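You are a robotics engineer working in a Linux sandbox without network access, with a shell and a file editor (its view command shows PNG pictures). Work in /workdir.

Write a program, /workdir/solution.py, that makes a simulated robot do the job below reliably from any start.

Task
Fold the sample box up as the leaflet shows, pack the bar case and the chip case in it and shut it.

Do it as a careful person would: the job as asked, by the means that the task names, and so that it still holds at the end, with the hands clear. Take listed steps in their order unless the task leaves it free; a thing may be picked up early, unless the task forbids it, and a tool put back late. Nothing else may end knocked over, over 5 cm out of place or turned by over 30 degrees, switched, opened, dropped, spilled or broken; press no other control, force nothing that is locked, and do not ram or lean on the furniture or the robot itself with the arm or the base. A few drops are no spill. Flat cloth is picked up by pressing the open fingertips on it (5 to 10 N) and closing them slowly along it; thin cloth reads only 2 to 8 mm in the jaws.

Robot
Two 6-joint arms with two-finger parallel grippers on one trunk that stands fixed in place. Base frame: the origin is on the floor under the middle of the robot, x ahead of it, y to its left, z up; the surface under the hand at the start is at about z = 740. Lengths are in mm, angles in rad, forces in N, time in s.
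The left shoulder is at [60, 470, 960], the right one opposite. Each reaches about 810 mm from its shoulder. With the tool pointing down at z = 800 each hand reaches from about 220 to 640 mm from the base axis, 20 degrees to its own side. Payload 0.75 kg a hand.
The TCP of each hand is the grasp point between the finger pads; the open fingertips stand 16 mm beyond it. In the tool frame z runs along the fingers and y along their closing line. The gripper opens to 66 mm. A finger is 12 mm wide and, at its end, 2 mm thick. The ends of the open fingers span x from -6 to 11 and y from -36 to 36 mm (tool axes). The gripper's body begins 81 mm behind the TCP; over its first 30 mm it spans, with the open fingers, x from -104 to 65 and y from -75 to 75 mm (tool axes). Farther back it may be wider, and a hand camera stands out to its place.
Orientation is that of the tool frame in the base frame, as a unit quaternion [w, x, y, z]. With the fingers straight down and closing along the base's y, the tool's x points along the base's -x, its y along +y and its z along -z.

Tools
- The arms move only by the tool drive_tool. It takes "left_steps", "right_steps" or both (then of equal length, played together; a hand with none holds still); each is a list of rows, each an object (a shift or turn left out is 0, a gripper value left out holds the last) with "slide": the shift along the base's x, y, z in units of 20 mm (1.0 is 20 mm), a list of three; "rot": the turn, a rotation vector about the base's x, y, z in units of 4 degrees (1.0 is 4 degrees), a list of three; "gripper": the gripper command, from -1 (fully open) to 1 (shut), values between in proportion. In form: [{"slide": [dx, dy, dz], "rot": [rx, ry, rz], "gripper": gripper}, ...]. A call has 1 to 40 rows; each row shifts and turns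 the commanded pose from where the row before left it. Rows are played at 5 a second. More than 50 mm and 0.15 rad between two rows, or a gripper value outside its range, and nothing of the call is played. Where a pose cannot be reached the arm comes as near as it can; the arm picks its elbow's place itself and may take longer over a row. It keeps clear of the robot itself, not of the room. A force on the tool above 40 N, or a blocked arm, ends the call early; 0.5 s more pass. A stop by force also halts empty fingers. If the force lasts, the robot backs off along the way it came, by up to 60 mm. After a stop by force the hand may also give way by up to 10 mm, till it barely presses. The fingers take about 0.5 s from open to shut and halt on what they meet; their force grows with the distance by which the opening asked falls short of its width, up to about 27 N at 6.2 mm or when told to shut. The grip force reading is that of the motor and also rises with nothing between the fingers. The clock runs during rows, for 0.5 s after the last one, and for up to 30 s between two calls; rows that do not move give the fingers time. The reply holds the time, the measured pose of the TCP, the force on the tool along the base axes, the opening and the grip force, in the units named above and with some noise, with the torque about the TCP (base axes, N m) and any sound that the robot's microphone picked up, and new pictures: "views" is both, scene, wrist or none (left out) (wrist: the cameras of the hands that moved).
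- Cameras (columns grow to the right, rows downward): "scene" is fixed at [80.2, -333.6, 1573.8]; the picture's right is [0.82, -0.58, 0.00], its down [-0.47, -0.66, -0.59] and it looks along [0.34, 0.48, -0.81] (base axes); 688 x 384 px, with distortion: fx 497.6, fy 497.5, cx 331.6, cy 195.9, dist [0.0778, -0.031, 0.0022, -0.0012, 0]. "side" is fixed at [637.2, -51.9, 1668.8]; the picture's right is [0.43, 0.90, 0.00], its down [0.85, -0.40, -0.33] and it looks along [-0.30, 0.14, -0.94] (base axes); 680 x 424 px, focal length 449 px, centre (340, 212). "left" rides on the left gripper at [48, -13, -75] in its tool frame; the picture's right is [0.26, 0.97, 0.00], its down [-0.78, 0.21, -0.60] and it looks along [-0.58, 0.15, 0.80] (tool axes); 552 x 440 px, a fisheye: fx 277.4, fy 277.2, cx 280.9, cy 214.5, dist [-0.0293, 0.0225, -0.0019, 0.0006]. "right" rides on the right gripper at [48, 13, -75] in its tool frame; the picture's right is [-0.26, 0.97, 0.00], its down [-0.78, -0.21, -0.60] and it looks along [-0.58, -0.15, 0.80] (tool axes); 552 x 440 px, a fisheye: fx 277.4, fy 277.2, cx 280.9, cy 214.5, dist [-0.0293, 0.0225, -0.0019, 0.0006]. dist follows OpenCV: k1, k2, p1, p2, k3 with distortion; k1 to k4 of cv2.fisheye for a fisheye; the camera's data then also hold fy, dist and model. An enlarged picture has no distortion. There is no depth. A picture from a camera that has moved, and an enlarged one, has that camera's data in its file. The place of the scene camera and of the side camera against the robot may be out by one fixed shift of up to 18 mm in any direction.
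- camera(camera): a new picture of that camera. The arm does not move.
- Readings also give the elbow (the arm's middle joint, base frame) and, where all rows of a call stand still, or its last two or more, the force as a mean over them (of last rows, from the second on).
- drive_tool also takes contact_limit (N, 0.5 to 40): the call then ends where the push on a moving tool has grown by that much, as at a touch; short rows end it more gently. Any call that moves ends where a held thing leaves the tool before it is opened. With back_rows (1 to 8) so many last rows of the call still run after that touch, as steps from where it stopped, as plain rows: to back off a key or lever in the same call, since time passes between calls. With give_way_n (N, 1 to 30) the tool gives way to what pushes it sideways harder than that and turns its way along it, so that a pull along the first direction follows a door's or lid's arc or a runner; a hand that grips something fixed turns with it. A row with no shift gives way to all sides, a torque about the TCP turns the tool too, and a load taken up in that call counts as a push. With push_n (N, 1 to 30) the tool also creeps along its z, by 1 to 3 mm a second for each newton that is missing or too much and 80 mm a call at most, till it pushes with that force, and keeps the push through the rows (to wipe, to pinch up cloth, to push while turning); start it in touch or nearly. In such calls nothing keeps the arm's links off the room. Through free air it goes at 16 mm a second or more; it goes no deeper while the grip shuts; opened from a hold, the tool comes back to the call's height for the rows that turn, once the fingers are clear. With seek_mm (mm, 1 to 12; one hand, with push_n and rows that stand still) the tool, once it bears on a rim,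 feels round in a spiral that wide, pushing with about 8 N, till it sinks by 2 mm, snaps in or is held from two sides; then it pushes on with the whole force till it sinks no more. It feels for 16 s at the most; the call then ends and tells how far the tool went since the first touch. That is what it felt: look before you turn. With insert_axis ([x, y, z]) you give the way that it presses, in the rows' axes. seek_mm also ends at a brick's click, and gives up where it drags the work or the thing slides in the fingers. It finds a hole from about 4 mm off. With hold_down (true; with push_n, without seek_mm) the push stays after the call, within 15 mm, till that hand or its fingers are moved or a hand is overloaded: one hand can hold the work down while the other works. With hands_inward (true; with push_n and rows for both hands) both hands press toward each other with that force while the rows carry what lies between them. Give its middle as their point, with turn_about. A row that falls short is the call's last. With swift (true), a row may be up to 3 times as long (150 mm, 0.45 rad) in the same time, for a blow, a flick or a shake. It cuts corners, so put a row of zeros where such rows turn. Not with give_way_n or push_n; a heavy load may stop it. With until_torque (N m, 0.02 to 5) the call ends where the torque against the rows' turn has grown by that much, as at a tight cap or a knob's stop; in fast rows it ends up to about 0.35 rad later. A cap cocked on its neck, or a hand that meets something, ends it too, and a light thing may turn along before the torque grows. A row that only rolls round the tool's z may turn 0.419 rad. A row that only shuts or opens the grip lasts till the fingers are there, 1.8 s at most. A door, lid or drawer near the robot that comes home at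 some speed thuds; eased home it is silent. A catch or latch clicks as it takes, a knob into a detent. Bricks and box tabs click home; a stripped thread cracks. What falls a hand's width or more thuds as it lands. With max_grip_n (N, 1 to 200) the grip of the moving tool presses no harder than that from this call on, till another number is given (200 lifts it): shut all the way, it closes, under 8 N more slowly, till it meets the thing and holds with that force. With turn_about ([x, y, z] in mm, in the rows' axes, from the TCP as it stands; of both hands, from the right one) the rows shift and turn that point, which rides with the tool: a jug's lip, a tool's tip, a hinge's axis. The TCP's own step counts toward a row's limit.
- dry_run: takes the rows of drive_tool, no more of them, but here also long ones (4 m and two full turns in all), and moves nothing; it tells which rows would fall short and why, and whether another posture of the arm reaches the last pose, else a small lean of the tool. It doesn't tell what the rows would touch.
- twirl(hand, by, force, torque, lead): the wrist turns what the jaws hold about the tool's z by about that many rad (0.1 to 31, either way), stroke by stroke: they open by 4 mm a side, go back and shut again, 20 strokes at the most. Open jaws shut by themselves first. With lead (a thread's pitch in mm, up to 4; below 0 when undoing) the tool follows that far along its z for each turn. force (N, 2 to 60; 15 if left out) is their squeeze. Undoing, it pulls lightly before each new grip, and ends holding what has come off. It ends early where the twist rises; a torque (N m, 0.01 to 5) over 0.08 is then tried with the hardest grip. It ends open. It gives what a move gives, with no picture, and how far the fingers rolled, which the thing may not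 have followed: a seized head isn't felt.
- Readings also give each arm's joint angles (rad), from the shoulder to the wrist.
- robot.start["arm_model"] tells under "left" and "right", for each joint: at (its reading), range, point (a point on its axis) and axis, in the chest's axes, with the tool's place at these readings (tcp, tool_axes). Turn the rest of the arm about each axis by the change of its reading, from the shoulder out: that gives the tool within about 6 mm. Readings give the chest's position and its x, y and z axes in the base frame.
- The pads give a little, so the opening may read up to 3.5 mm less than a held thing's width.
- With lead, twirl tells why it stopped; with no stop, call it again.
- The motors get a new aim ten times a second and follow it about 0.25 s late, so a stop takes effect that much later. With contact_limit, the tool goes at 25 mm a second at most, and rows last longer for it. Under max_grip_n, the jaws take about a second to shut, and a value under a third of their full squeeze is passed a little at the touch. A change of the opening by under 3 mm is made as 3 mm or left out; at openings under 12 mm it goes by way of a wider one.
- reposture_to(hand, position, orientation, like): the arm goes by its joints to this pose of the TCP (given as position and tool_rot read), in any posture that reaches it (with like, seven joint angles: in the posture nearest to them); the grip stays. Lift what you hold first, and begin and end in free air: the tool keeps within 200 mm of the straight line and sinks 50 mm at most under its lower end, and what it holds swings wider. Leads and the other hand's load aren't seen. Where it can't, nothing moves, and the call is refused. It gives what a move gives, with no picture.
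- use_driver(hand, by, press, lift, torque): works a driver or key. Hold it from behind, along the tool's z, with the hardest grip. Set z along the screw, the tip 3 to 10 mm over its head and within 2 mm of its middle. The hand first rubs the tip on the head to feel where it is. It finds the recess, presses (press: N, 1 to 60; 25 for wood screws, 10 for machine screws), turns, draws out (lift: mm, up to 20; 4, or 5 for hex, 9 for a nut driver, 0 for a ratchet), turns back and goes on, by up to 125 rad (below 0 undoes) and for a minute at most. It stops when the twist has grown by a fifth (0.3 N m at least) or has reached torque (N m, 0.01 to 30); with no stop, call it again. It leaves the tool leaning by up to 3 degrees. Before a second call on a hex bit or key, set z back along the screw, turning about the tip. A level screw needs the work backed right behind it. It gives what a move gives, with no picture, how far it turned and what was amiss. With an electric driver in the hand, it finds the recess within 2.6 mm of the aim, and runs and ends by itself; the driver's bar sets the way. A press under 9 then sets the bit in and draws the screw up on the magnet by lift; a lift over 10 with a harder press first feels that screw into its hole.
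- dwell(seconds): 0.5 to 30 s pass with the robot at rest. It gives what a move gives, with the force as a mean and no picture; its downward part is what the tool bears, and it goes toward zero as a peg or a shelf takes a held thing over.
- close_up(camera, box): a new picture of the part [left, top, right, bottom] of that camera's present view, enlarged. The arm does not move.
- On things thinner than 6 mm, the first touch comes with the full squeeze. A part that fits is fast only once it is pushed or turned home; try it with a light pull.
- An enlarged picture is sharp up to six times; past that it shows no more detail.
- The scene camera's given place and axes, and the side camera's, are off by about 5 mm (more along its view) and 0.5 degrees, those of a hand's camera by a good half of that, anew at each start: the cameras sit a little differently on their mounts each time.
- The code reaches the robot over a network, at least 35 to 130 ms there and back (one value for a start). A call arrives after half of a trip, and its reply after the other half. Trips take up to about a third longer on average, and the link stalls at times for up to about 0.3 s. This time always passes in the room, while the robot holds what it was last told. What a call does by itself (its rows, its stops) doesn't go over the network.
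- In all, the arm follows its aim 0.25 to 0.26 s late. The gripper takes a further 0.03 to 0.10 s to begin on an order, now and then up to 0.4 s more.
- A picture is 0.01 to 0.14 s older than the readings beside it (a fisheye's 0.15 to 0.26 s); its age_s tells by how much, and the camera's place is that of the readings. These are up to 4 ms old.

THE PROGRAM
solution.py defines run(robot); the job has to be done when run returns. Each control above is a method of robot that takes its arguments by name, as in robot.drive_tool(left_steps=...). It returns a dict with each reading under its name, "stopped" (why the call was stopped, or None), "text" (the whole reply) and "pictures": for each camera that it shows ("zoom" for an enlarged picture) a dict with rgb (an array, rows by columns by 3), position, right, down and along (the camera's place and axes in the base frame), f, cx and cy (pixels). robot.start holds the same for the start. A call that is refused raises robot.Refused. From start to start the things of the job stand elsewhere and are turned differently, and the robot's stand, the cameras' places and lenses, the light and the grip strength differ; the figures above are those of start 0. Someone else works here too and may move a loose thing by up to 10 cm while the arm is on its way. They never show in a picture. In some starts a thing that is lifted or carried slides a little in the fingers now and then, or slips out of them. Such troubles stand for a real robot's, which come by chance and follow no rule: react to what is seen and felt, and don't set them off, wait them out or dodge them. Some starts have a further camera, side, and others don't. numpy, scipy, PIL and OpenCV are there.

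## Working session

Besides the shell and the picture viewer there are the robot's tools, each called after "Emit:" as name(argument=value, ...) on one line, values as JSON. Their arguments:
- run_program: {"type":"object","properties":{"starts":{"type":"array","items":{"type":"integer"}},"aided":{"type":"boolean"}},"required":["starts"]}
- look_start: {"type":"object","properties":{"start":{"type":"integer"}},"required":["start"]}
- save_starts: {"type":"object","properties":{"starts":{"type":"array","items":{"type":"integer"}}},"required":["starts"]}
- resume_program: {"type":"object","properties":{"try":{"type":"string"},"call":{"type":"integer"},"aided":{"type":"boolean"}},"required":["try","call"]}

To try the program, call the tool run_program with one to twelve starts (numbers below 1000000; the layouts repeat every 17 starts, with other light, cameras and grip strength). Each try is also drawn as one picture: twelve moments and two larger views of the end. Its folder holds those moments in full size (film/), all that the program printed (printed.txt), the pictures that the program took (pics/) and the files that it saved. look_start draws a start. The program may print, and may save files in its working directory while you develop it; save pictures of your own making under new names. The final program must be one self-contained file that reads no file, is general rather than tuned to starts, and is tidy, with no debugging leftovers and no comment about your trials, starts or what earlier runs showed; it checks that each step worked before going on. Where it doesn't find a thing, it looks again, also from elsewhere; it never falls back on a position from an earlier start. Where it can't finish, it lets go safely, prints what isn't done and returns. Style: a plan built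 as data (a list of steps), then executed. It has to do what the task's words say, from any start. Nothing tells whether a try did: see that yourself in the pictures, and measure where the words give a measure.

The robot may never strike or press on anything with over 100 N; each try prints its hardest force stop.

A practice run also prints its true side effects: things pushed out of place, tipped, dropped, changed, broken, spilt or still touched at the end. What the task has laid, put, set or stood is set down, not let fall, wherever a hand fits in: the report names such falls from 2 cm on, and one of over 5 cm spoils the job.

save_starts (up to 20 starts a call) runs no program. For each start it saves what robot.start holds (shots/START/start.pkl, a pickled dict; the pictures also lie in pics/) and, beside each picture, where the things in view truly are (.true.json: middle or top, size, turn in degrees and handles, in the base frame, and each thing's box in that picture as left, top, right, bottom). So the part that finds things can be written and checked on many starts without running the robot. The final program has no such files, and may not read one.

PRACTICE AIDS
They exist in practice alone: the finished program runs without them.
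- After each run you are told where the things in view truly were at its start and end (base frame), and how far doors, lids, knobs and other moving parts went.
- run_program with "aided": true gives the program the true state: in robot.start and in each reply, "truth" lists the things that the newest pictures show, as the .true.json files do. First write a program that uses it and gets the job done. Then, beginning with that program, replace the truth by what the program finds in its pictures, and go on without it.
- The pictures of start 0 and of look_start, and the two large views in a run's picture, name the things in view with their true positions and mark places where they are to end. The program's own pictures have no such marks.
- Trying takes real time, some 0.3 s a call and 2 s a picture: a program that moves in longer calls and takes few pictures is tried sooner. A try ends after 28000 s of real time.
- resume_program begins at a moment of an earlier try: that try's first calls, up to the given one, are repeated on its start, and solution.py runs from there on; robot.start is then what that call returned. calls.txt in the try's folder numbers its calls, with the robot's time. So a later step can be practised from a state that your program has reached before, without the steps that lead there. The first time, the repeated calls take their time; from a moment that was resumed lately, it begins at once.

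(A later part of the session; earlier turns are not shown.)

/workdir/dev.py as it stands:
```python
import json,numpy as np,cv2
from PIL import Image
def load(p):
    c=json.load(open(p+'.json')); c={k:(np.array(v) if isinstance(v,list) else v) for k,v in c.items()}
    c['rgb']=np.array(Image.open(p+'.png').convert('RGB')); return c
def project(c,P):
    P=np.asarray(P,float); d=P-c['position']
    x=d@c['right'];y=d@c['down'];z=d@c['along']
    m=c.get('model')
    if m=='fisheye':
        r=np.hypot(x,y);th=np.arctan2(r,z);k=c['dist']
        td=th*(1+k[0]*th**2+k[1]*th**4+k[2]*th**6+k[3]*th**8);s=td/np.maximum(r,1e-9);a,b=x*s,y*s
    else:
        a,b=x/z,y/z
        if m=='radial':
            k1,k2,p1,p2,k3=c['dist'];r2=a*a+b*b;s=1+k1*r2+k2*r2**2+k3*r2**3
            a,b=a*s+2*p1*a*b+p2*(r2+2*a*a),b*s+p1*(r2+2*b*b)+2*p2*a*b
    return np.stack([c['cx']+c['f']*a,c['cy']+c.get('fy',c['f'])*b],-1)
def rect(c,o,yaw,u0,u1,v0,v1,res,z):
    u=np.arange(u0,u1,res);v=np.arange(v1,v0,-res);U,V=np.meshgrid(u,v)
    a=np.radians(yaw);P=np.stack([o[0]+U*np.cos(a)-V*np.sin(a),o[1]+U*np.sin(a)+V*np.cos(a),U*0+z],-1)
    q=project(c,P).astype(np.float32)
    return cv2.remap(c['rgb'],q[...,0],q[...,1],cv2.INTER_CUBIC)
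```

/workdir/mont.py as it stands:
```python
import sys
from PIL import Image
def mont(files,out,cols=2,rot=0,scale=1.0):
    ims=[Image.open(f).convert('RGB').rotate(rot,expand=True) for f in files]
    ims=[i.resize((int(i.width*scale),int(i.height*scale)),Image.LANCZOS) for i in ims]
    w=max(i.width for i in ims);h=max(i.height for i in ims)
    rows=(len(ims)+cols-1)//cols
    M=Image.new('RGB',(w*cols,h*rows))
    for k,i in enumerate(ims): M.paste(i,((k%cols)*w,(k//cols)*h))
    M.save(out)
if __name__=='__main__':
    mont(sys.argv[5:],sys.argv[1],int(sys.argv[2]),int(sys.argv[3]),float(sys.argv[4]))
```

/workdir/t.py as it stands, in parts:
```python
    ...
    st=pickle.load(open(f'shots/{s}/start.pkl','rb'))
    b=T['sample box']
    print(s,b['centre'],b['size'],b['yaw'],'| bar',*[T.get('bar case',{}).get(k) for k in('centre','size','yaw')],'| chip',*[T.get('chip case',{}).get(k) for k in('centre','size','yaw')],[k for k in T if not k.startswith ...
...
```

View /workdir/a.png

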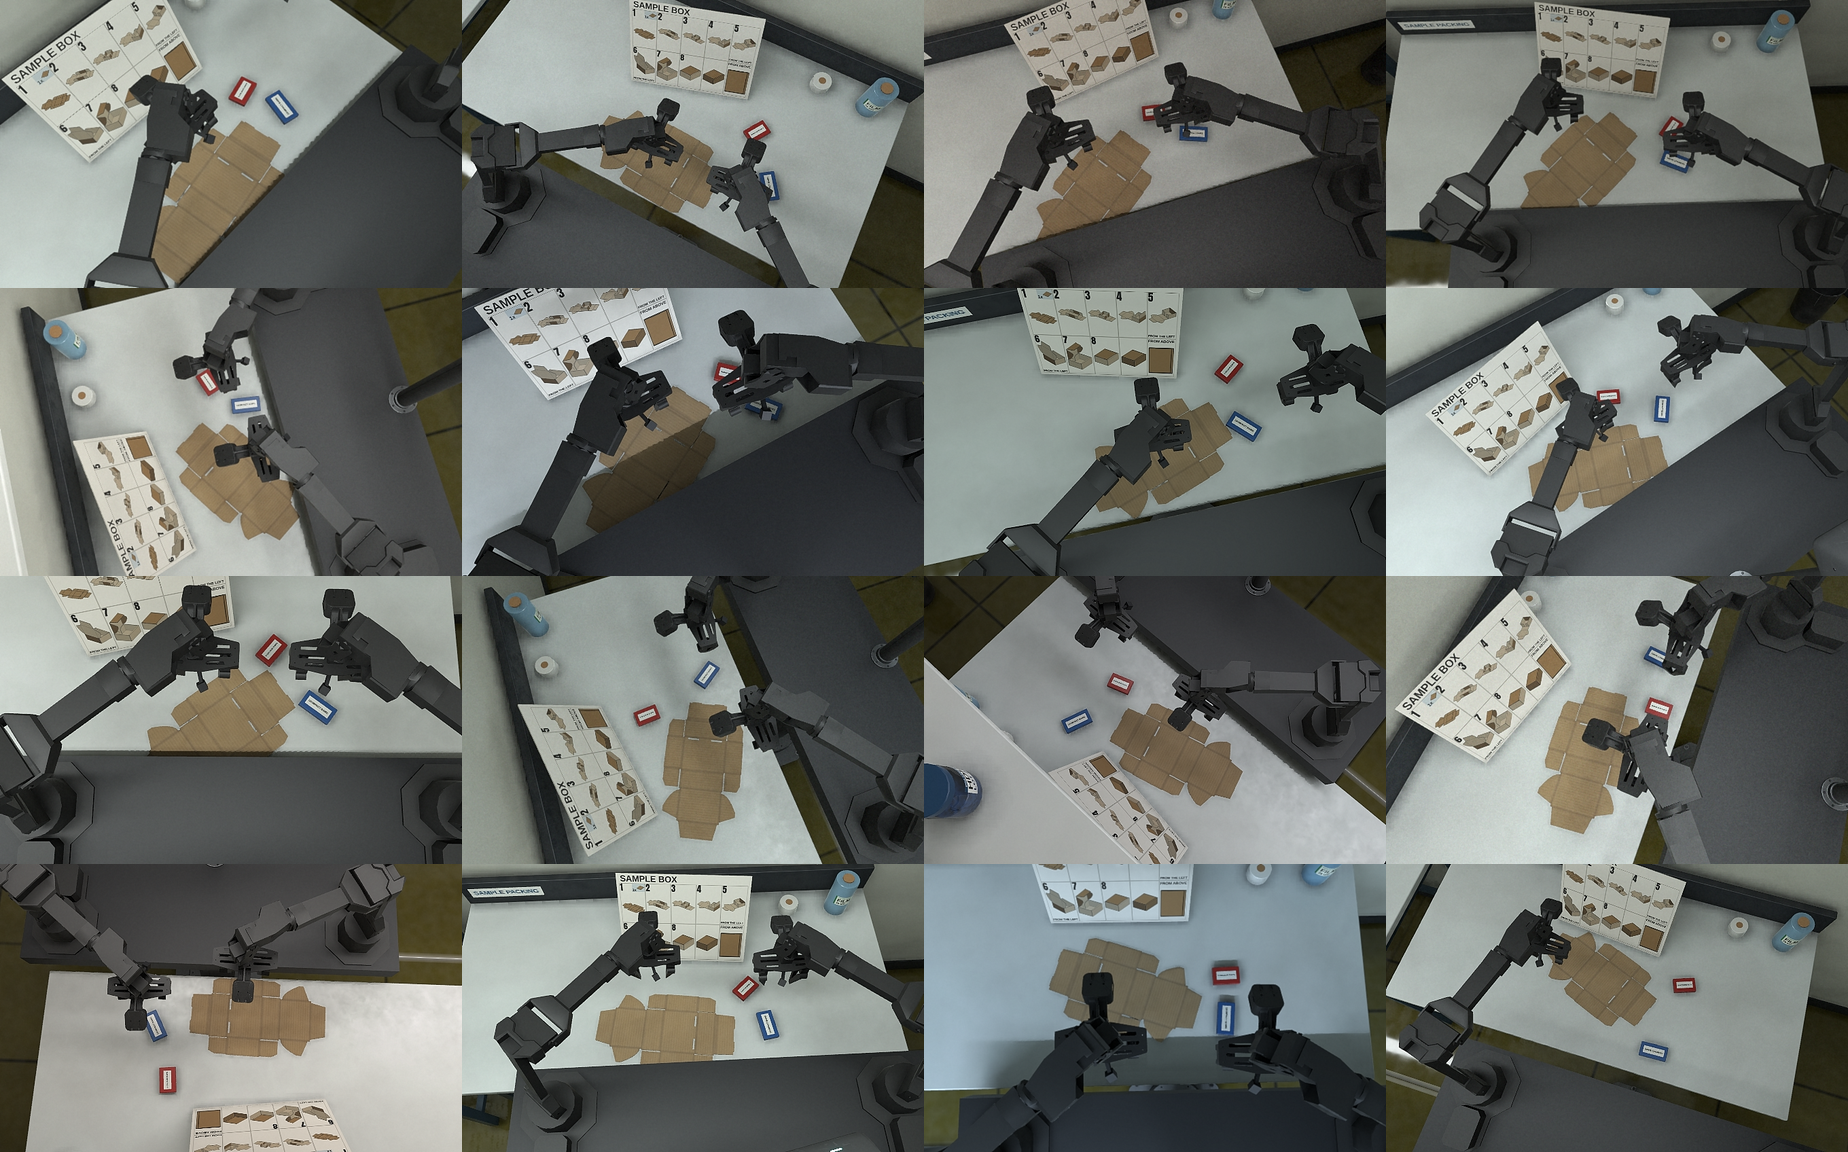

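```bash
cd /workdir; head -c 300 shots/0/pics/000_side.true.json; echo; cat >> dev.py <<'E'
def truth(s):
    import glob
    T={}
    for f in glob.glob(f'/workdir/shots/{s}/pics/*.true.json'):
        d=json.load(open(f))
        for t in d['things']: T[t['name']]=t
    return T
E
python3 - <<'E'
from dev import *
import collections
A=collections.defaultdict(list)
for s in range(17):
  T=truth(s)
  b=T['sample box'];o=np.array(b['centre'])
  try: ax=np.array(T['sample box lid']['centre'])-np.array(T['sample box inner wall']['centre'])
  except KeyError: continue
  a=np.arctan2(ax[1],ax[0])-np.pi/2
  R=np.array([[np.cos(a),np.sin(a)],[-np.sin(a),np.cos(a)]])
  for k,t in T.items():
    if 'pivot' in t: A[k].append(np.r_[R@(np.array(t['centre'])-o)[:2],R@(np.array(t['pivot'])-o)[:2],R@(np.array(t.get('handles',[o])[0])-o)[:2]])
for k,v in A.items(): print(k,len(v),np.round(np.mean(v,0),1))
c=load('runs/002_start0/pics/011_zoom')
im=rect(c,[482,92],-8,-160,160,-210,300,0.4,743)
for u in range(-160,160,20):
    x=int((u+160)/.4);cv2.line(im,(x,0),(x,10),(255,0,0));cv2.putText(im,str(u),(x,22),0,.35,(255,0,0))
for v in range(-200,300,20):
    y=int((300-v)/.4);cv2.line(im,(0,y),(10,y),(255,0,0));cv2.putText(im,str(v),(12,y),0,.35,(255,0,0))
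Image.fromarray(im).save('c.png')
E
```

```text
{"time_s": 0.0, "things": [{"name": "sample box", "centre": [482.0, 92.0, 741.0], "size": [143.0, 113.0, 3.0], "yaw": -8.0, "tilt": 0, "foot_top_z": [740.0, 743.0], "box": [335, 228, 409, 309]}, {"name": "bar case", "centre": [266.0, -41.0, 748.0], "size": [95.0, 50.0, 16.0], "yaw": -122.0, "tilt": 
sample box left side 14 [-1.004e+02  1.000e-01 -7.140e+01  1.000e-01  0.000e+00  0.000e+00]
sample box left back ear 14 [-100.5   82.7 -101.1   53.3  -89.   105.3]
sample box left front ear 13 [-100.4  -82.5 -101.3  -53.3  -89.1 -105.1]
sample box inner wall 14 [ 2.000e-01 -1.501e+02  0.000e+00 -1.212e+02  1.000e-01 -1.706e+02]
sample box wall top 13 [ 2.000e-01 -1.180e+02  1.000e-01 -1.143e+02  0.000e+00  0.000e+00]
sample box left lid wing 9 [ -86.7  168.9  -66.7  166.5 -108.8  184. ]
sample box back wall 14 [ 0.  85.9  0.1 56.6  0.   0. ]
sample box front wall 14 [  0.2 -85.6   0.3 -56.5   0.    0. ]
sample box lid 14 [  0.2 166.2   0.3 114.6   0.    0. ]
sample box right front ear 11 [ 100.6  -82.6  101.4  -53.2   96.4 -105.1]
sample box right side 13 [100.8   0.   71.7  -0.    0.    0. ]
sample box right back ear 14 [100.5  82.6 101.4  53.4  96.3 105.1]
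sample box right lid wing 9 [ 87.3 168.8  67.  166.5 109.2 183.9]
sample box lid flap 2 [ -0.5 241.9  -0.3 217.4  -0.4 259.7]
```

View /workdir/c.png

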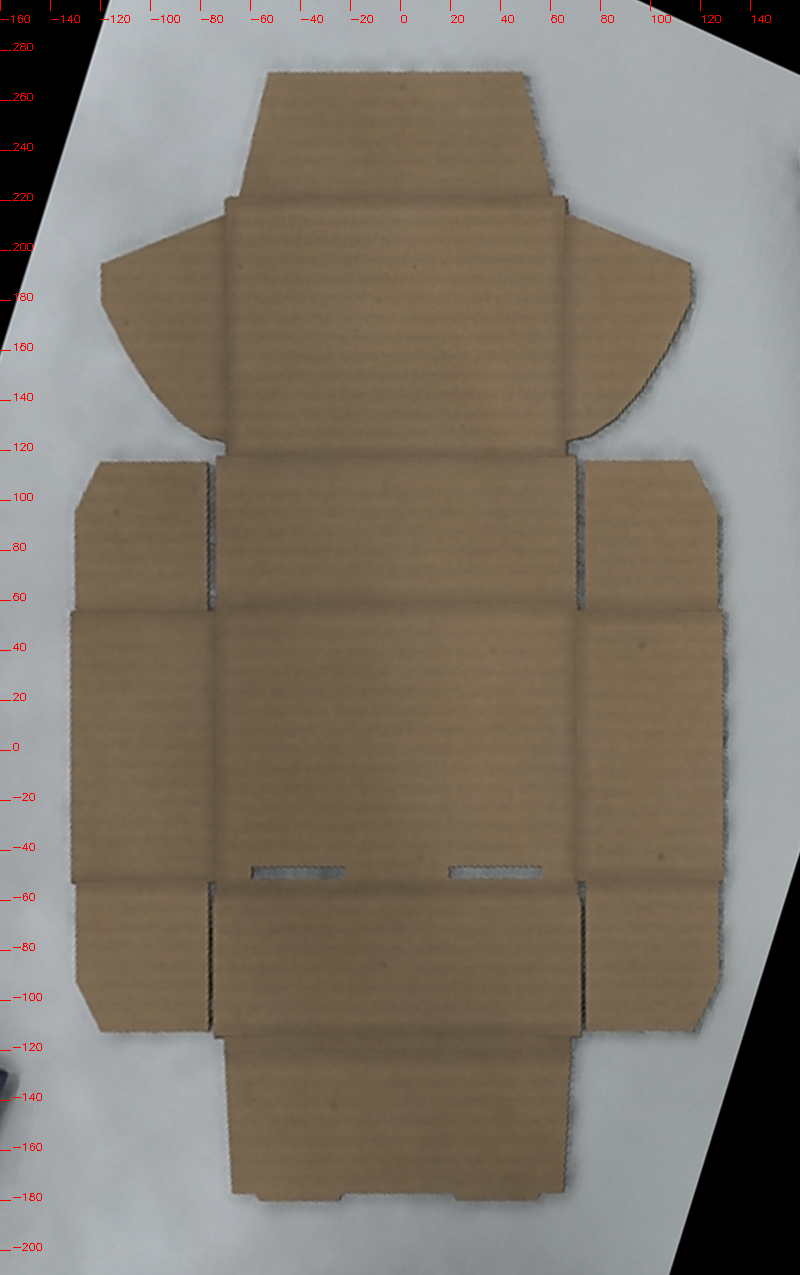

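```bash
cd /workdir
cat > lib.py <<'E'
import numpy as np, cv2
from scipy.spatial.transform import Rotation as Rot
np.set_printoptions(precision=1,suppress=True,linewidth=200)
HANDS=('left','right')
def qmat(q): return Rot.from_quat([q[1],q[2],q[3],q[0]]).as_matrix()
def rv(v): return Rot.from_rotvec(v).as_matrix()
def vec(R): return Rot.from_matrix(R).as_rotvec()
def unit(v):
    v=np.asarray(v,float); return v/np.linalg.norm(v)
def frame(z,y):
    z=unit(z); y=np.asarray(y,float); y=unit(y-z*(y@z)); return np.column_stack([np.cross(y,z),y,z])
DOWN=frame([0,0,-1],[0,1,0])
def Rz(d): return rv([0,0,np.radians(d)])
def Rx(d): return rv([np.radians(d),0,0])
def Ry(d): return rv([0,np.radians(d),0])
class Bot:
    def __init__(s,robot):
        s.r=robot; s.last=robot.start; s.cmd={}; s.g={}
        for h in HANDS: s.cmd[h]=s.pose(h); s.g[h]=-1
    def pose(s,h): return np.array(s.last[h+'_position'],float),qmat(s.last[h+'_tool_rot'])
    def drive(s,**k):
        s.last=s.r.drive_tool(**k); return s.last
E
cat > solution.py <<'E'
import sys; sys.path.insert(0,'/workdir')
from lib import *
def run(robot):
    b=Bot(robot)
    def show(t):
        r=b.last; print(t,r['time_s'],r['stopped'],*[(r[h+'_position'],np.round(np.degrees(vec(qmat(r[h+'_tool_rot'])@DOWN.T)),2),r[h+'_wrist_force']) for h in HANDS])
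    show('start')
    for i in range(4):
        b.drive(left_steps=[{'slide':[0,0,0]}]*2); show('zero')
    for i in range(3):
        b.drive(left_steps=[{'slide':[0,0,-.5]}]*2); show('down20')
    for i in range(3):
        b.drive(left_steps=[{'slide':[0,0,.5]}]*2); show('up20')
    for i in range(6):
        b.drive(left_steps=[{'slide':[.1,0,0]}]); show('x+2')
    for i in range(6):
        b.drive(left_steps=[{'slide':[-.1,0,0]}]); show('x-2')
    print(b.last['text'])
    print(robot.dry_run(left_steps=[{'slide':[0,0,-5],'rot':[0,20,0]}])['text'])
    print(b.last['truth'][:2] if 'truth' in b.last else None)
    b.drive(left_steps=[{'slide':[0,-.3,-.5],'rot':[-1.5,0,0]}]*10,right_steps=[{'slide':[0,0,0],'rot':[0,0,0]}]*10,views='both'); show('tilt')
    def zoom(cam,h,w=50):
        import dev
        c=robot.start['pictures'][cam]; p,R=b.pose(h); q=dev.project(c,p-R[:,2]*50)
        robot.close_up(camera=cam,box=[int(q[0]-w*1.6),int(q[1]-w),int(q[0]+w*1.6),int(q[1]+w)])
    for h in HANDS: zoom('scene',h,70); zoom('side',h,70)
    b.drive(left_steps=[{'gripper':1}]*4,right_steps=[{'gripper':1}]*4,views='both'); show('shut')
    for h in HANDS: zoom('scene',h,70); zoom('side',h,70)
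    print(b.last['text'])
E
```

```text
(no output)
```

Emit:
run_program(starts=[9], aided=true)

```text
start 9: the program crashed; ended at 24 s after 27 calls; force stops 0; side effects: none; picture: runs/003_start9/film.png
truly, at the start (base frame, mm): sample box middle [267.0, 46.0, 741.0], turned 36.0 degrees; bar case middle [317.0, -196.0, 748.0], turned -127.0 degrees; sample box inside top [266.0, 47.0, 743.0], turned 36.0 degrees; chip case middle [479.0, -71.0, 748.0], turned -40.0 degrees; sample box right side middle [349.0, 104.0, 741.0], turned to -0.0 degrees (shut 90.0, open 0.0); sample box inner wall middle [355.0, -76.0, 741.0], turned to -0.0 degrees (shut 90.0, open 0.0); sample box right back ear middle [301.0, 171.0, 741.0], turned to 0.0 degrees (shut 90.0, open 0.0); sample box right front ear middle [397.0, 37.0, 741.0], turned to -0.0 degrees (shut 90.0, open 0.0); sample box wall top middle [336.0, -50.0, 741.0], turned to -0.0 degrees (shut 90.0, open 0.0); sample box left front ear middle [234.0, -80.0, 741.0], turned to -0.0 degrees (shut 90.0, open 0.0); sample box back wall middle [217.0, 115.0, 741.0], turned to -0.0 degrees (shut 90.0, open 0.0); sample box front wall middle [318.0, -24.0, 741.0], turned to -0.0 degrees (shut 90.0, open 0.0); sample box right lid wing middle [240.0, 234.0, 741.0], turned to 0.0 degrees (shut 90.0, open 0.0); sample box lid middle [171.0, 181.0, 741.0], turned to -0.0 degrees (shut 90.0, open 0.0); sample box left side middle [186.0, -13.0, 741.0], turned to -0.0 degrees (shut 90.0, open 0.0); sample box left back ear middle [138.0, 54.0, 741.0], turned to 0.0 degrees (shut 90.0, open 0.0)
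truly, at the end (base frame, mm): sample box middle [267.0, 46.0, 741.0], turned 36.0 degrees; bar case middle [317.0, -196.0, 748.0], turned -127.0 degrees; sample box inside top [266.0, 47.0, 743.0], turned 36.0 degrees; chip case middle [479.0, -71.0, 748.0], turned -40.0 degrees; sample box right front ear middle [397.0, 37.0, 741.0], turned to -0.0 degrees (shut 90.0, open 0.0); sample box right side middle [349.0, 104.0, 741.0], turned to -0.0 degrees (shut 90.0, open 0.0); sample box front wall middle [318.0, -24.0, 741.0], turned to -0.0 degrees (shut 90.0, open 0.0); sample box wall top middle [336.0, -50.0, 741.0], turned to -0.0 degrees (shut 90.0, open 0.0); sample box inner wall middle [355.0, -76.0, 741.0], turned to -0.0 degrees (shut 90.0, open 0.0); sample box right back ear middle [301.0, 171.0, 741.0], turned to 0.0 degrees (shut 90.0, open 0.0); sample box back wall middle [217.0, 115.0, 741.0], turned to -0.0 degrees (shut 90.0, open 0.0); sample box left front ear middle [234.0, -80.0, 741.0], turned to -0.0 degrees (shut 90.0, open 0.0); sample box left side middle [186.0, -13.0, 741.0], turned to -0.0 degrees (shut 90.0, open 0.0); sample box left back ear middle [138.0, 54.0, 741.0], turned to 0.0 degrees (shut 90.0, open 0.0); sample box right lid wing middle [240.0, 234.0, 741.0], turned to 0.0 degrees (shut 90.0, open 0.0); sample box lid middle [171.0, 181.0, 741.0], turned to -0.0 degrees (shut 90.0, open 0.0)
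truly, parts that move: sample box right side turns from 90 (shut) to 0 (open) degrees: -0 at the start, -0 to -0 on the way, -0 at the end; sample box inner wall turns from 90 (shut) to 0 (open) degrees: -0 at the start, -0 to -0 on the way, -0 at the end; sample box right back ear turns from 90 (shut) to 0 (open) degrees: 0 at the start, 0 to 0 on the way, 0 at the end; sample box right front ear turns from 90 (shut) to 0 (open) degrees: -0 at the start, -0 to -0 on the way, -0 at the end; sample box wall top turns from 90 (shut) to 0 (open) degrees: -0 at the start, -0 to -0 on the way, -0 at the end; sample box left front ear turns from 90 (shut) to 0 (open) degrees: -0 at the start, -0 to -0 on the way, -0 at the end; sample box back wall turns from 90 (shut) to 0 (open) degrees: -0 at the start, -0 to -0 on the way, -0 at the end; sample box front wall turns from 90 (shut) to 0 (open) degrees: -0 at the start, -0 to -0 on the way, -0 at the end
.4], array([-0.5,  0.7,  0. ]), [0.1, -0.1, -1.0])
x-2 20.5 None ([340.8, 103.4, 1024.9], array([ 1. ,  0.8, -0.2]), [6.9, -7.7, 2.6]) ([327.3, -135.1, 1034.4], array([-0.5,  0.7,  0. ]), [0.0, -0.2, -0.5])
time_s: 20.5
left_position: [340.8, 103.4, 1024.9]
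left_tool_rot: [-0.007, 0.002, 1.0, 0.009]
left_wrist_force: [6.9, -7.7, 2.6]
left_moment: [0.17, 0.18, -0.03]
left_width: 66.0
left_grip_force: 0.0
left_joint angles: [0.916, 0.379, 0.0, 1.166, 0.002, 1.62, 0.913]
left_elbow: [161.0, 338.0, 1217.1]
right_position: [327.3, -135.1, 1034.4]
right_tool_rot: [-0.006, 0.0, 1.0, -0.004]
right_wrist_force: [0.0, -0.2, -0.5]
right_moment: [-0.02, -0.05, -0.02]
right_width: 66.0
right_grip_force: 0.1
right_joint angles: [0.895, 0.248, 0.0, 1.33, 0.005, 1.578, 0.895]
right_elbow: [142.0, -368.1, 1235.9]
left joints allow a turn about the tool's z of: [3.84, -2.094]
chest position: [-0.1, -0.0, 959.8]
chest axes: [[1.0, 0.0, 0.0], [0.0, 1.0, 0.0], [0.0, 0.0, 1.0]]
left hand would fall short: row 1 (row 1: joint 5 at its end (1 is at the shoulder); short by 29.0 mm and 0.436 rad; no clear posture reaches the last pose from here; it does with the tool turned by [-0.052, 0.0, 0.262] rad about the base axes)
[{'name': 'sample box', 'centre': [267.0, 46.0, 741.0], 'size': [143.0, 113.0, 3.0], 'yaw': 36.0, 'tilt': 0, 'foot_top_z': [740.0, 743.0]}, {'name': 'bar case', 'centre': [317.0, -196.0, 748.0], 'size': [95.0, 50.0, 16.0], 'yaw': -127.0, 'tilt': 0, 'foot_top_z': [740.0, 756.0]}]
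tilt 23.2 None ([338.4, 43.9, 936.8], array([-59.8,  -0.5,  -0.4]), [0.5, -1.3, 3.1]) ([327.3, -135.1, 1034.4], array([-0.5,  0.7,  0. ]), [0.0, 0.1, 0.4])
Traceback (most recent call last):
  File "solution.py", line 26, in run
    for h in HANDS: zoom('scene',h,70); zoom('side',h,70)
                    ~~~~^^^^^^^^^^^^^^
  File "solution.py", line 25, in zoom
    robot.close_up(camera=cam,box=[int(q[0]-w*1.6),int(q[1]-w),int(q[0]+w*1.6),int(q[1]+w)])
    ~~~~~~~~~~~~~~^^^^^^^^^^^^^^^^^^^^^^^^^^^^^^^^^^^^^^^^^^^^^^^^^^^^^^^^^^^^^^^^^^^^^^^^^^
Refused: -43 is not a number from 0 to 384
```

```bash
cd /workdir; head -24 runs/003_start9/printed.txt
```

```text
start 0.0 None ([339.1, 103.7, 1030.2], array([ 0.6,  0.3, -0.1]), [0.3, 1.4, 0.3]) ([327.4, -135.1, 1034.6], array([-0.6,  0.5,  0.1]), [-0.5, 0.6, 0.6])
zero 1.0 None ([339.0, 103.8, 1030.1], array([ 0.6,  0.3, -0.1]), [2.3, -2.4, 2.6]) ([327.0, -134.7, 1034.6], array([-0.5,  0.6,  0.1]), [-1.9, -1.0, -0.7])
zero 2.1 None ([339.0, 103.8, 1030.0], array([ 0.6,  0.3, -0.1]), [2.1, -3.1, 1.8]) ([327.0, -134.7, 1034.6], array([-0.5,  0.6,  0.1]), [-1.7, 0.0, 0.6])
zero 3.1 None ([339.0, 103.8, 1030.0], array([ 0.6,  0.3, -0.1]), [2.4, -2.0, 2.0]) ([327.1, -134.8, 1034.6], array([-0.5,  0.6,  0. ]), [-1.1, -0.4, 0.0])
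zero 4.1 None ([339.0, 103.8, 1029.9], array([ 0.6,  0.3, -0.1]), [1.9, -2.3, 1.3]) ([327.1, -134.8, 1034.6], array([-0.5,  0.6,  0. ]), [0.8, 0.2, -0.4])
down20 5.2 None ([338.8, 103.7, 1010.8], array([ 0.5,  0.3, -0.1]), [4.2, -4.0, 3.2]) ([327.1, -134.8, 1034.6], array([-0.5,  0.6,  0. ]), [-0.2, 0.5, -0.4])
down20 6.2 None ([338.4, 104.2, 991.8], array([ 0.3,  0.3, -0.1]), [3.3, -5.0, 3.2]) ([327.1, -134.8, 1034.6], array([-0.5,  0.6,  0. ]), [-0.2, -0.6, 0.3])
down20 7.3 None ([338.5, 104.3, 976.2], array([-0.1,  0. , -0.1]), [1.8, -2.0, 3.6]) ([327.2, -134.9, 1034.6], array([-0.5,  0.6,  0. ]), [0.2, 0.0, -0.4])
up20 8.4 None ([338.4, 104.3, 988.2], array([ 0.3,  0.3, -0.1]), [-4.8, 5.1, -2.7]) ([327.2, -134.9, 1034.5], array([-0.5,  0.6,  0. ]), [0.3, 0.1, -0.5])
up20 9.4 None ([338.8, 103.9, 1007.1], array([ 0.5,  0.3, -0.1]), [-3.3, 4.7, -3.9]) ([327.2, -134.9, 1034.5], array([-0.5,  0.6,  0. ]), [0.2, -0.9, -0.8])
up20 10.4 None ([338.9, 103.6, 1026.5], array([ 0.5,  0.3, -0.1]), [-4.1, 5.0, -3.8]) ([327.2, -134.9, 1034.5], array([-0.5,  0.6,  0. ]), [-0.6, 0.1, 0.1])
x+2 11.3 None ([339.4, 103.3, 1029.4], array([ 0.3,  0.3, -0.1]), [-6.3, 6.5, -4.3]) ([327.2, -135.0, 1034.5], array([-0.5,  0.6,  0. ]), [-0.7, 0.1, -0.3])
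x+2 12.1 None ([341.4, 103.7, 1030.8], array([ 0.2,  0.2, -0.1]), [-5.8, 7.2, -4.9]) ([327.2, -135.0, 1034.5], array([-0.5,  0.6,  0. ]), [-0.1, 0.3, -0.8])
x+2 12.9 None ([343.2, 103.6, 1034.2], array([-0.2, -0.1, -0.1]), [-7.1, 9.0, -5.2]) ([327.3, -135.0, 1034.5], array([-0.5,  0.6,  0. ]), [-0.9, 0.3, 0.8])
x+2 13.8 None ([344.9, 103.9, 1035.3], array([-0.2, -0.1, -0.1]), [-8.1, 8.6, -5.3]) ([327.3, -135.0, 1034.5], array([-0.5,  0.6,  0. ]), [-0.7, -1.1, -0.3])
x+2 14.6 None ([347.0, 103.6, 1034.8], array([-0.2, -0.1, -0.1]), [-7.1, 7.9, -4.5]) ([327.3, -135.0, 1034.5], array([-0.5,  0.6,  0. ]), [-0.3, 0.0, -0.4])
x+2 15.5 None ([349.1, 103.8, 1034.5], array([-0.2, -0.1, -0.1]), [-7.5, 7.2, -4.1]) ([327.3, -135.0, 1034.5], array([-0.5,  0.6,  0. ]), [-0.4, 0.0, 0.0])
x-2 16.3 None ([349.2, 103.8, 1034.4], array([-0.2, -0.1, -0.1]), [0.0, 0.4, 1.0]) ([327.3, -135.0, 1034.5], array([-0.5,  0.7,  0. ]), [0.3, -0.9, 0.4])
x-2 17.1 None ([348.4, 103.8, 1033.5], array([ 0. ,  0. , -0.1]), [2.9, -2.6, 4.5]) ([327.3, -135.1, 1034.5], array([-0.5,  0.7,  0. ]), [0.3, -0.8, -1.3])
x-2 18.0 None ([345.9, 104.3, 1030.6], array([ 0.2,  0.3, -0.1]), [4.5, -4.3, 3.8]) ([327.3, -135.1, 1034.5], array([-0.5,  0.7,  0. ]), [0.0, -0.1, -0.4])
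x-2 18.8 None ([343.6, 104.0, 1027.8], array([ 0.6,  0.5, -0.2]), [5.0, -6.4, 3.9]) ([327.3, -135.1, 1034.4], array([-0.5,  0.7,  0. ]), [-1.0, 0.3, -0.5])
x-2 19.7 None ([343.0, 103.4, 1027.3], array([ 0.7,  0.5, -0.2]), [4.6, -6.8, 3.7]) ([327.3, -135.1, 1034.4], array([-0.5,  0.7,  0. ]), [0.1, -0.1, -1.0])
x-2 20.5 None ([340.8, 103.4, 1024.9], array([ 1. ,  0.8, -0.2]), [6.9, -7.7, 2.6]) ([327.3, -135.1, 1034.4], array([-0.5,  0.7,  0. ]), [0.0, -0.2, -0.5])
time_s: 20.5
```

```bash
cd /workdir; python3 - <<'E'
from dev import *
ims=[]
for s in range(17):
    c=load(f'shots/{s}/pics/000_side')
    res=2.5
    im=rect(c,[0,0],-90,-500,450,100,850,res,740).copy()
    for x in range(200,900,100): cv2.line(im,(0,int((850-x)/res)),(999,int((850-x)/res)),(255,0,0) if x!=400 else (255,255,0),1)
    cv2.line(im,(200,0),(200,999),(255,0,0),1)
    cv2.putText(im,str(s),(5,25),0,.9,(0,255,0),2)
    ims.append(im)
ims+= [ims[0]*0]*3
Image.fromarray(np.vstack([np.hstack(ims[i*5:i*5+5]) for i in range(4)])).save('a.png')
E
```

```text
(no output)
```

View /workdir/a.png

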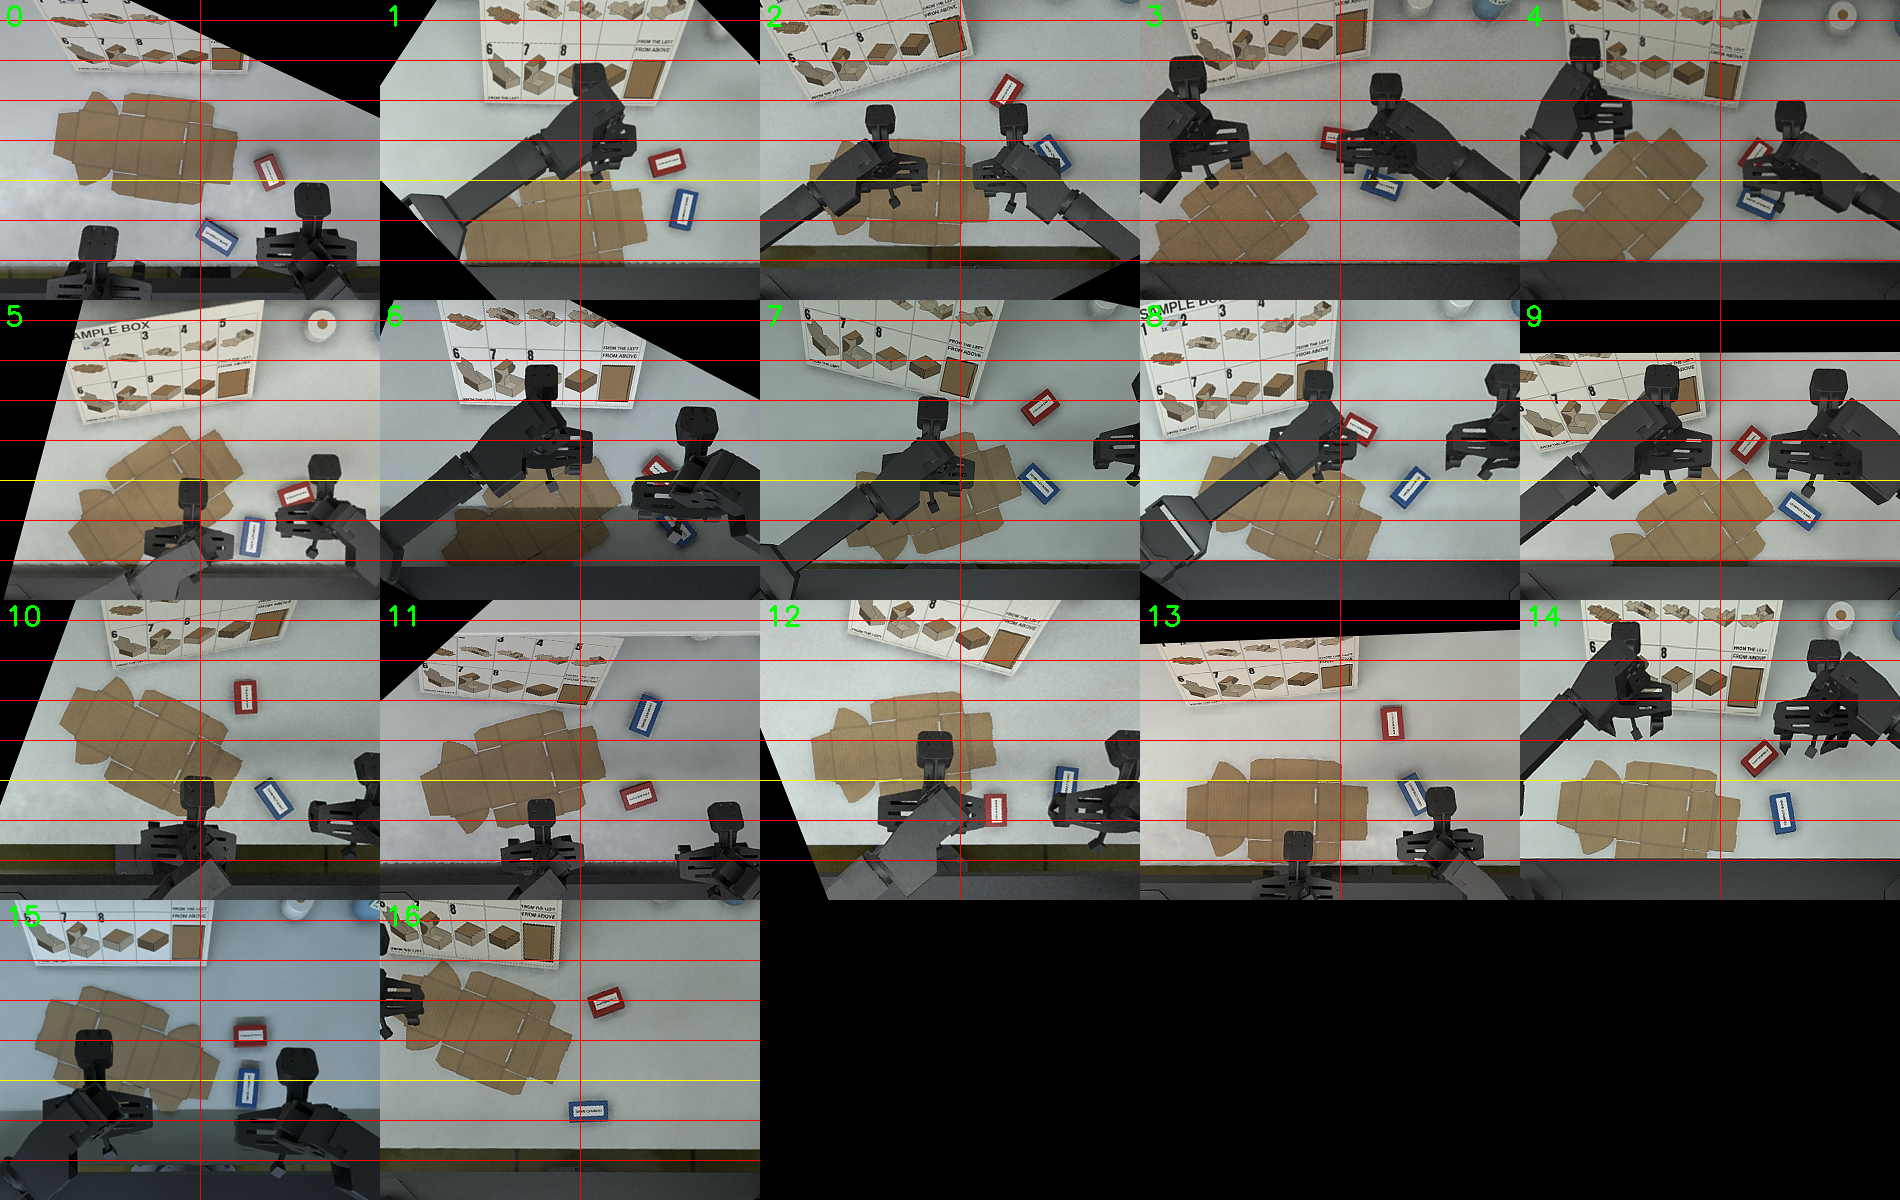

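```bash
cd /workdir
cat > lib.py <<'E'
import numpy as np, cv2, pickle
from scipy.spatial.transform import Rotation as Rot
from dev import project
np.set_printoptions(precision=1,suppress=True,linewidth=200)
HANDS=('left','right')
def qmat(q): return Rot.from_quat([q[1],q[2],q[3],q[0]]).as_matrix()
def rv(v): return Rot.from_rotvec(v).as_matrix()
def vec(R): return Rot.from_matrix(R).as_rotvec()
def unit(v):
    v=np.asarray(v,float); return v/np.linalg.norm(v)
def frame(z,y):
    z=unit(z); y=np.asarray(y,float); y=unit(y-z*(y@z)); return np.column_stack([np.cross(y,z),y,z])
DOWN=frame([0,0,-1],[0,1,0])
def Rz(d): return rv([0,0,np.radians(d)])
def Rx(d): return rv([np.radians(d),0,0])
def Ry(d): return rv([0,np.radians(d),0])
A=lambda *a: np.array(a,float)
class Bot:
    """poses are of the fingertips' middle (TCP+16 z)"""
    def __init__(s,robot):
        s.r=robot; s.last=robot.start; s.cmd={}; s.g={}; s.log=[]; s.cams=dict(robot.start.get('pictures',{})); s.n=0
        for h in HANDS: s.cmd[h]=s.pose(h); s.g[h]=None
    def pose(s,h):
        R=qmat(s.last[h+'_tool_rot']); return np.array(s.last[h+'_position'],float)+16*R[:,2],R
    def force(s,h): return np.array(s.last[h+'_wrist_force'])
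    def drive(s,**k):
        s.last=s.r.drive_tool(**k); s.n+=1; s.cams.update(s.last.get('pictures',{})); return s.last
    def path(s,left=None,right=None,v=100,w=40,pause=0,**k):
        """each: list of (p,R[,g]); None entries keep"""
        W={h:x for h,x in(('left',left),('right',right)) if x}
        n=max(map(len,W.values())); rows={h:[] for h in W}; cur=dict(s.cmd); after={h:[] for h in W}
        for i in range(n):
            T={};m=1
            for h in W:
                t=W[h][min(i,len(W[h])-1)]; p=cur[h][0] if t[0] is None else np.asarray(t[0],float); R=cur[h][1] if t[1] is None else t[1]
                T[h]=(p,vec(R@cur[h][1].T),t[2] if len(t)>2 else None)
                m=max(m,np.linalg.norm(p-cur[h][0])/(v*.2),np.degrees(np.linalg.norm(T[h][1]))/(w*.2))
            m=int(np.ceil(m-1e-6))
            for h,(p,r,g) in T.items():
                p0,R0=cur[h]
                for j in range(1,m+1):
                    q,Q=p0+(p-p0)*j/m,rv(r*j/m)@R0
                    row={'slide':((q-16*Q[:,2]-cur[h][0]+16*cur[h][1][:,2])/20).tolist(),'rot':(np.degrees(r)/m/4).tolist()}
                    if g is not None: row['gripper']=float(g)
                    cur[h]=(q,Q); rows[h].append(row); after[h].append(cur[h])
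        for h in W: rows[h]+=[{'slide':[0,0,0]}]*pause; after[h]+=[cur[h]]*pause
        N=len(next(iter(rows.values())))
        for a in range(0,N,40):
            kk=dict(k)
            if a+40<N: kk.pop('views',None)
            r=s.drive(**{h+'_steps':rows[h][a:a+40] for h in W},**kk)
            if r['stopped']:
                print('STOP',r['stopped'])
                for h in W: s.cmd[h]=s.pose(h)
                return False
            for h in W: s.cmd[h]=after[h][min(a+39,N-1)]
        s.log.append({h:(s.cmd[h],s.pose(h),s.last[h+'_joint angles'],s.last[h+'_wrist_force'],s.last[h+'_moment']) for h in HANDS})
        return True
    def go(s,h,p=None,R=None,g=None,**k): return s.path(**{h:[(p,R,g)]},**k)
    def by(s,h,d,**k): return s.go(h,s.cmd[h][0]+np.asarray(d,float),**k)
    def show(s,t,hs=HANDS):
        print(f'[{s.n}]',t,s.last['time_s'],*[f"{h[0]}: {s.pose(h)[0]} e{s.pose(h)[0]-s.cmd[h][0]} F{s.force(h)} w{s.last[h+'_width']}" for h in hs])
    def truth(s): return {t['name'].replace('sample box ','') :t for t in s.last.get('truth',[])}
    def angles(s,t=''):
        T=s.truth(); b=T.get('sample box',{})
        print('    ',t,b.get('centre'),b.get('yaw'),b.get('tilt'),{''.join(w[0] for w in k.split()) if k!='lid' else k:int(v['now']) for k,v in sorted(T.items()) if 'now' in v and abs(v['now'])>0.5})
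    def zoom(s,cam,P,w=50):
        c=s.cams[cam]; q=project(c,P); H,W=c['rgb'].shape[:2]; a=w*W/H
        x=np.clip(q[0],a,W-a); y=np.clip(q[1],w,H-w)
        r=s.r.close_up(camera=cam,box=[int(x-a),int(y-w),int(x+a),int(y+w)]); s.n+=1
        if 'truth' in r: s.last=dict(s.last,truth=r['truth'])
        return r['pictures']['zoom']
    def cam(s,cam):
        r=s.r.camera(camera=cam); s.n+=1; s.cams.update(r['pictures'])
        if 'truth' in r: s.last=dict(s.last,truth=r['truth'])
        return r['pictures'][cam]
    def save(s): pickle.dump(s.log,open('log.pkl','wb'))
E
cat > solution.py <<'E'
import sys; sys.path.insert(0,'/workdir')
from lib import *
def run(robot):
    b=Bot(robot)
    c=b.cams['scene']; P=A(400,-150,900); d=P-c['position']; az=np.degrees(np.arctan2(d[1],d[0])); el=np.degrees(np.arctan2(-d[2],np.hypot(*d[:2])))
    print(az,el)
    b.go('left',A(330,250,1000))
    for yaw,g in((az-180,-1),(az-180,1),(az-90,1)):
        R=frame(np.cross(unit(d),unit(np.cross(d,[0,0,1]))),Rz(yaw)@A(0,1,0))
        if R[2,2]>0: R=frame(-R[:,2],R[:,1])
        b.go('right',P,R,g,pause=4,views='wrist'); b.show('p'); print(b.pose('right')[1].round(3).tolist())
        z=b.zoom('scene',P+A(0,0,70),80)
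        z=b.zoom('scene',P+A(0,0,25),36)
E
```

```text
(no output)
```

Emit:
run_program(starts=[9])

```text
start 9: the program ran to its end; ended at 12 s after 10 calls; force stops 0; side effects: none; picture: runs/004_start9/film.png
truly, at the start (base frame, mm): sample box middle [267.0, 46.0, 741.0], turned 36.0 degrees; bar case middle [317.0, -196.0, 748.0], turned -127.0 degrees; sample box inside top [266.0, 47.0, 743.0], turned 36.0 degrees; chip case middle [479.0, -71.0, 748.0], turned -40.0 degrees; sample box right side middle [349.0, 104.0, 741.0], turned to -0.0 degrees (shut 90.0, open 0.0); sample box inner wall middle [355.0, -76.0, 741.0], turned to -0.0 degrees (shut 90.0, open 0.0); sample box right back ear middle [301.0, 171.0, 741.0], turned to 0.0 degrees (shut 90.0, open 0.0); sample box right front ear middle [397.0, 37.0, 741.0], turned to -0.0 degrees (shut 90.0, open 0.0); sample box wall top middle [336.0, -50.0, 741.0], turned to -0.0 degrees (shut 90.0, open 0.0); sample box left front ear middle [234.0, -80.0, 741.0], turned to -0.0 degrees (shut 90.0, open 0.0); sample box back wall middle [217.0, 115.0, 741.0], turned to -0.0 degrees (shut 90.0, open 0.0); sample box front wall middle [318.0, -24.0, 741.0], turned to -0.0 degrees (shut 90.0, open 0.0); sample box right lid wing middle [240.0, 234.0, 741.0], turned to 0.0 degrees (shut 90.0, open 0.0); sample box lid middle [171.0, 181.0, 741.0], turned to -0.0 degrees (shut 90.0, open 0.0); sample box left side middle [186.0, -13.0, 741.0], turned to -0.0 degrees (shut 90.0, open 0.0); sample box left back ear middle [138.0, 54.0, 741.0], turned to 0.0 degrees (shut 90.0, open 0.0)
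truly, at the end (base frame, mm): sample box middle [267.0, 46.0, 741.0], turned 36.0 degrees; bar case middle [317.0, -196.0, 748.0], turned -127.0 degrees; sample box inside top [266.0, 47.0, 743.0], turned 36.0 degrees; chip case middle [479.0, -71.0, 748.0], turned -40.0 degrees; sample box inner wall middle [355.0, -76.0, 741.0], turned to -0.0 degrees (shut 90.0, open 0.0); sample box wall top middle [336.0, -50.0, 741.0], turned to -0.0 degrees (shut 90.0, open 0.0); sample box front wall middle [318.0, -24.0, 741.0], turned to -0.0 degrees (shut 90.0, open 0.0); sample box left front ear middle [234.0, -80.0, 741.0], turned to -0.0 degrees (shut 90.0, open 0.0); sample box right front ear middle [397.0, 37.0, 741.0], turned to -0.0 degrees (shut 90.0, open 0.0); sample box right back ear middle [301.0, 171.0, 741.0], turned to 0.0 degrees (shut 90.0, open 0.0); sample box right lid wing middle [240.0, 234.0, 741.0], turned to 0.0 degrees (shut 90.0, open 0.0); sample box left side middle [186.0, -13.0, 741.0], turned to -0.0 degrees (shut 90.0, open 0.0); sample box right side middle [349.0, 104.0, 741.0], turned to -0.0 degrees (shut 90.0, open 0.0); sample box lid middle [171.0, 181.0, 741.0], turned to -0.0 degrees (shut 90.0, open 0.0); leaflet middle [597.0, 258.0, 873.0], turned -78.0 degrees; sample box back wall middle [217.0, 115.0, 741.0], turned to -0.0 degrees (shut 90.0, open 0.0)
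truly, parts that move: sample box right side turns from 90 (shut) to 0 (open) degrees: -0 at the start, -0 to -0 on the way, -0 at the end; sample box inner wall turns from 90 (shut) to 0 (open) degrees: -0 at the start, -0 to -0 on the way, -0 at the end; sample box right back ear turns from 90 (shut) to 0 (open) degrees: 0 at the start, 0 to 0 on the way, 0 at the end; sample box right front ear turns from 90 (shut) to 0 (open) degrees: -0 at the start, -0 to -0 on the way, -0 at the end; sample box wall top turns from 90 (shut) to 0 (open) degrees: -0 at the start, -0 to -0 on the way, -0 at the end; sample box left front ear turns from 90 (shut) to 0 (open) degrees: -0 at the start, -0 to -0 on the way, -0 at the end; sample box back wall turns from 90 (shut) to 0 (open) degrees: -0 at the start, -0 to -0 on the way, -0 at the end; sample box front wall turns from 90 (shut) to 0 (open) degrees: -0 at the start, -0 to -0 on the way, -0 at the end
127.2047788349176 14.849664884461943
[2] p 5.1 l: [331.4 249.6 997.1] e[ 1.4 -0.4 -2.9] F[ 6.7 -6.6  1.8] w66.0 r: [ 395.3 -153.3  901.4] e[-4.7 -3.3  1.4] F[-7.6 -7.  -0.9] w66.0
[[-0.592, 0.791, 0.158], [0.761, 0.612, -0.214], [-0.266, -0.007, -0.964]]
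[5] p 7.4 l: [331.3 249.8 997.2] e[ 1.3 -0.2 -2.8] F[ 6.8 -4.5  1. ] w66.0 r: [ 397.4 -152.7  901.4] e[-2.6 -2.7  1.4] F[-7.2 -7.5 -1.3] w0.0
[[-0.583, 0.796, 0.165], [0.766, 0.606, -0.216], [-0.272, -0.0, -0.962]]
[8] p 11.6 l: [331.1 250.1 997.4] e[ 1.1  0.1 -2.6] F[ 4.  -4.1 -0.3] w66.0 r: [ 396.5 -151.3  900.4] e[-3.5 -1.3  0.4] F[-4.7 -6.4 -1.1] w0.0
[[-0.798, -0.586, 0.144], [-0.603, 0.773, -0.197], [0.004, -0.243, -0.97]]
```

```bash
cd /workdir; P=runs/004_start9/pics; ls $P | grep png | tr '\n' ' '; python3 mont.py a.png 2 0 1 $P/*zoom.png; grep -h '"f"' $P/*zoom.json | cut -c1-400
```

```text
000_left.png 000_right.png 000_scene.png 000_side.png 002_right.png 004_zoom.png 005_zoom.png 006_right.png 007_zoom.png 008_zoom.png 009_right.png 011_zoom.png 012_zoom.png {"position": [741.4, -599.7, 1049.7], "right": [0.7769, 0.6296, 0.0], "down": [0.1618, -0.1997, -0.9664], "along": [-0.6085, 0.7508, -0.257], "f": 1236.4, "cx": 306.2, "cy": 341.2, "age_s": 0.024}
{"position": [741.4, -599.7, 1049.7], "right": [0.7769, 0.6296, 0.0], "down": [0.1618, -0.1997, -0.9664], "along": [-0.6085, 0.7508, -0.257], "f": 2738.3, "cx": 259.6, "cy": 312.6, "age_s": 0.054}
{"position": [741.4, -599.7, 1049.7], "right": [0.7769, 0.6296, 0.0], "down": [0.1618, -0.1997, -0.9664], "along": [-0.6085, 0.7508, -0.257], "f": 1236.4, "cx": 306.2, "cy": 341.2, "age_s": 0.039}
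{"position": [741.4, -599.7, 1049.7], "right": [0.7769, 0.6296, 0.0], "down": [0.1618, -0.1997, -0.9664], "along": [-0.6085, 0.7508, -0.257], "f": 2738.3, "cx": 259.6, "cy": 312.6, "age_s": 0.022}
{"position": [741.4, -599.7, 1049.7], "right": [0.7769, 0.6296, 0.0], "down": [0.1618, -0.1997, -0.9664], "along": [-0.6085, 0.7508, -0.257], "f": 1236.4, "cx": 306.2, "cy": 341.2, "age_s": 0.047}
{"position": [741.4, -599.7, 1049.7], "right": [0.7769, 0.6296, 0.0], "down": [0.1618, -0.1997, -0.9664], "along": [-0.6085, 0.7508, -0.257], "f": 2738.3, "cx": 259.6, "cy": 312.6, "age_s": 0.03}
```

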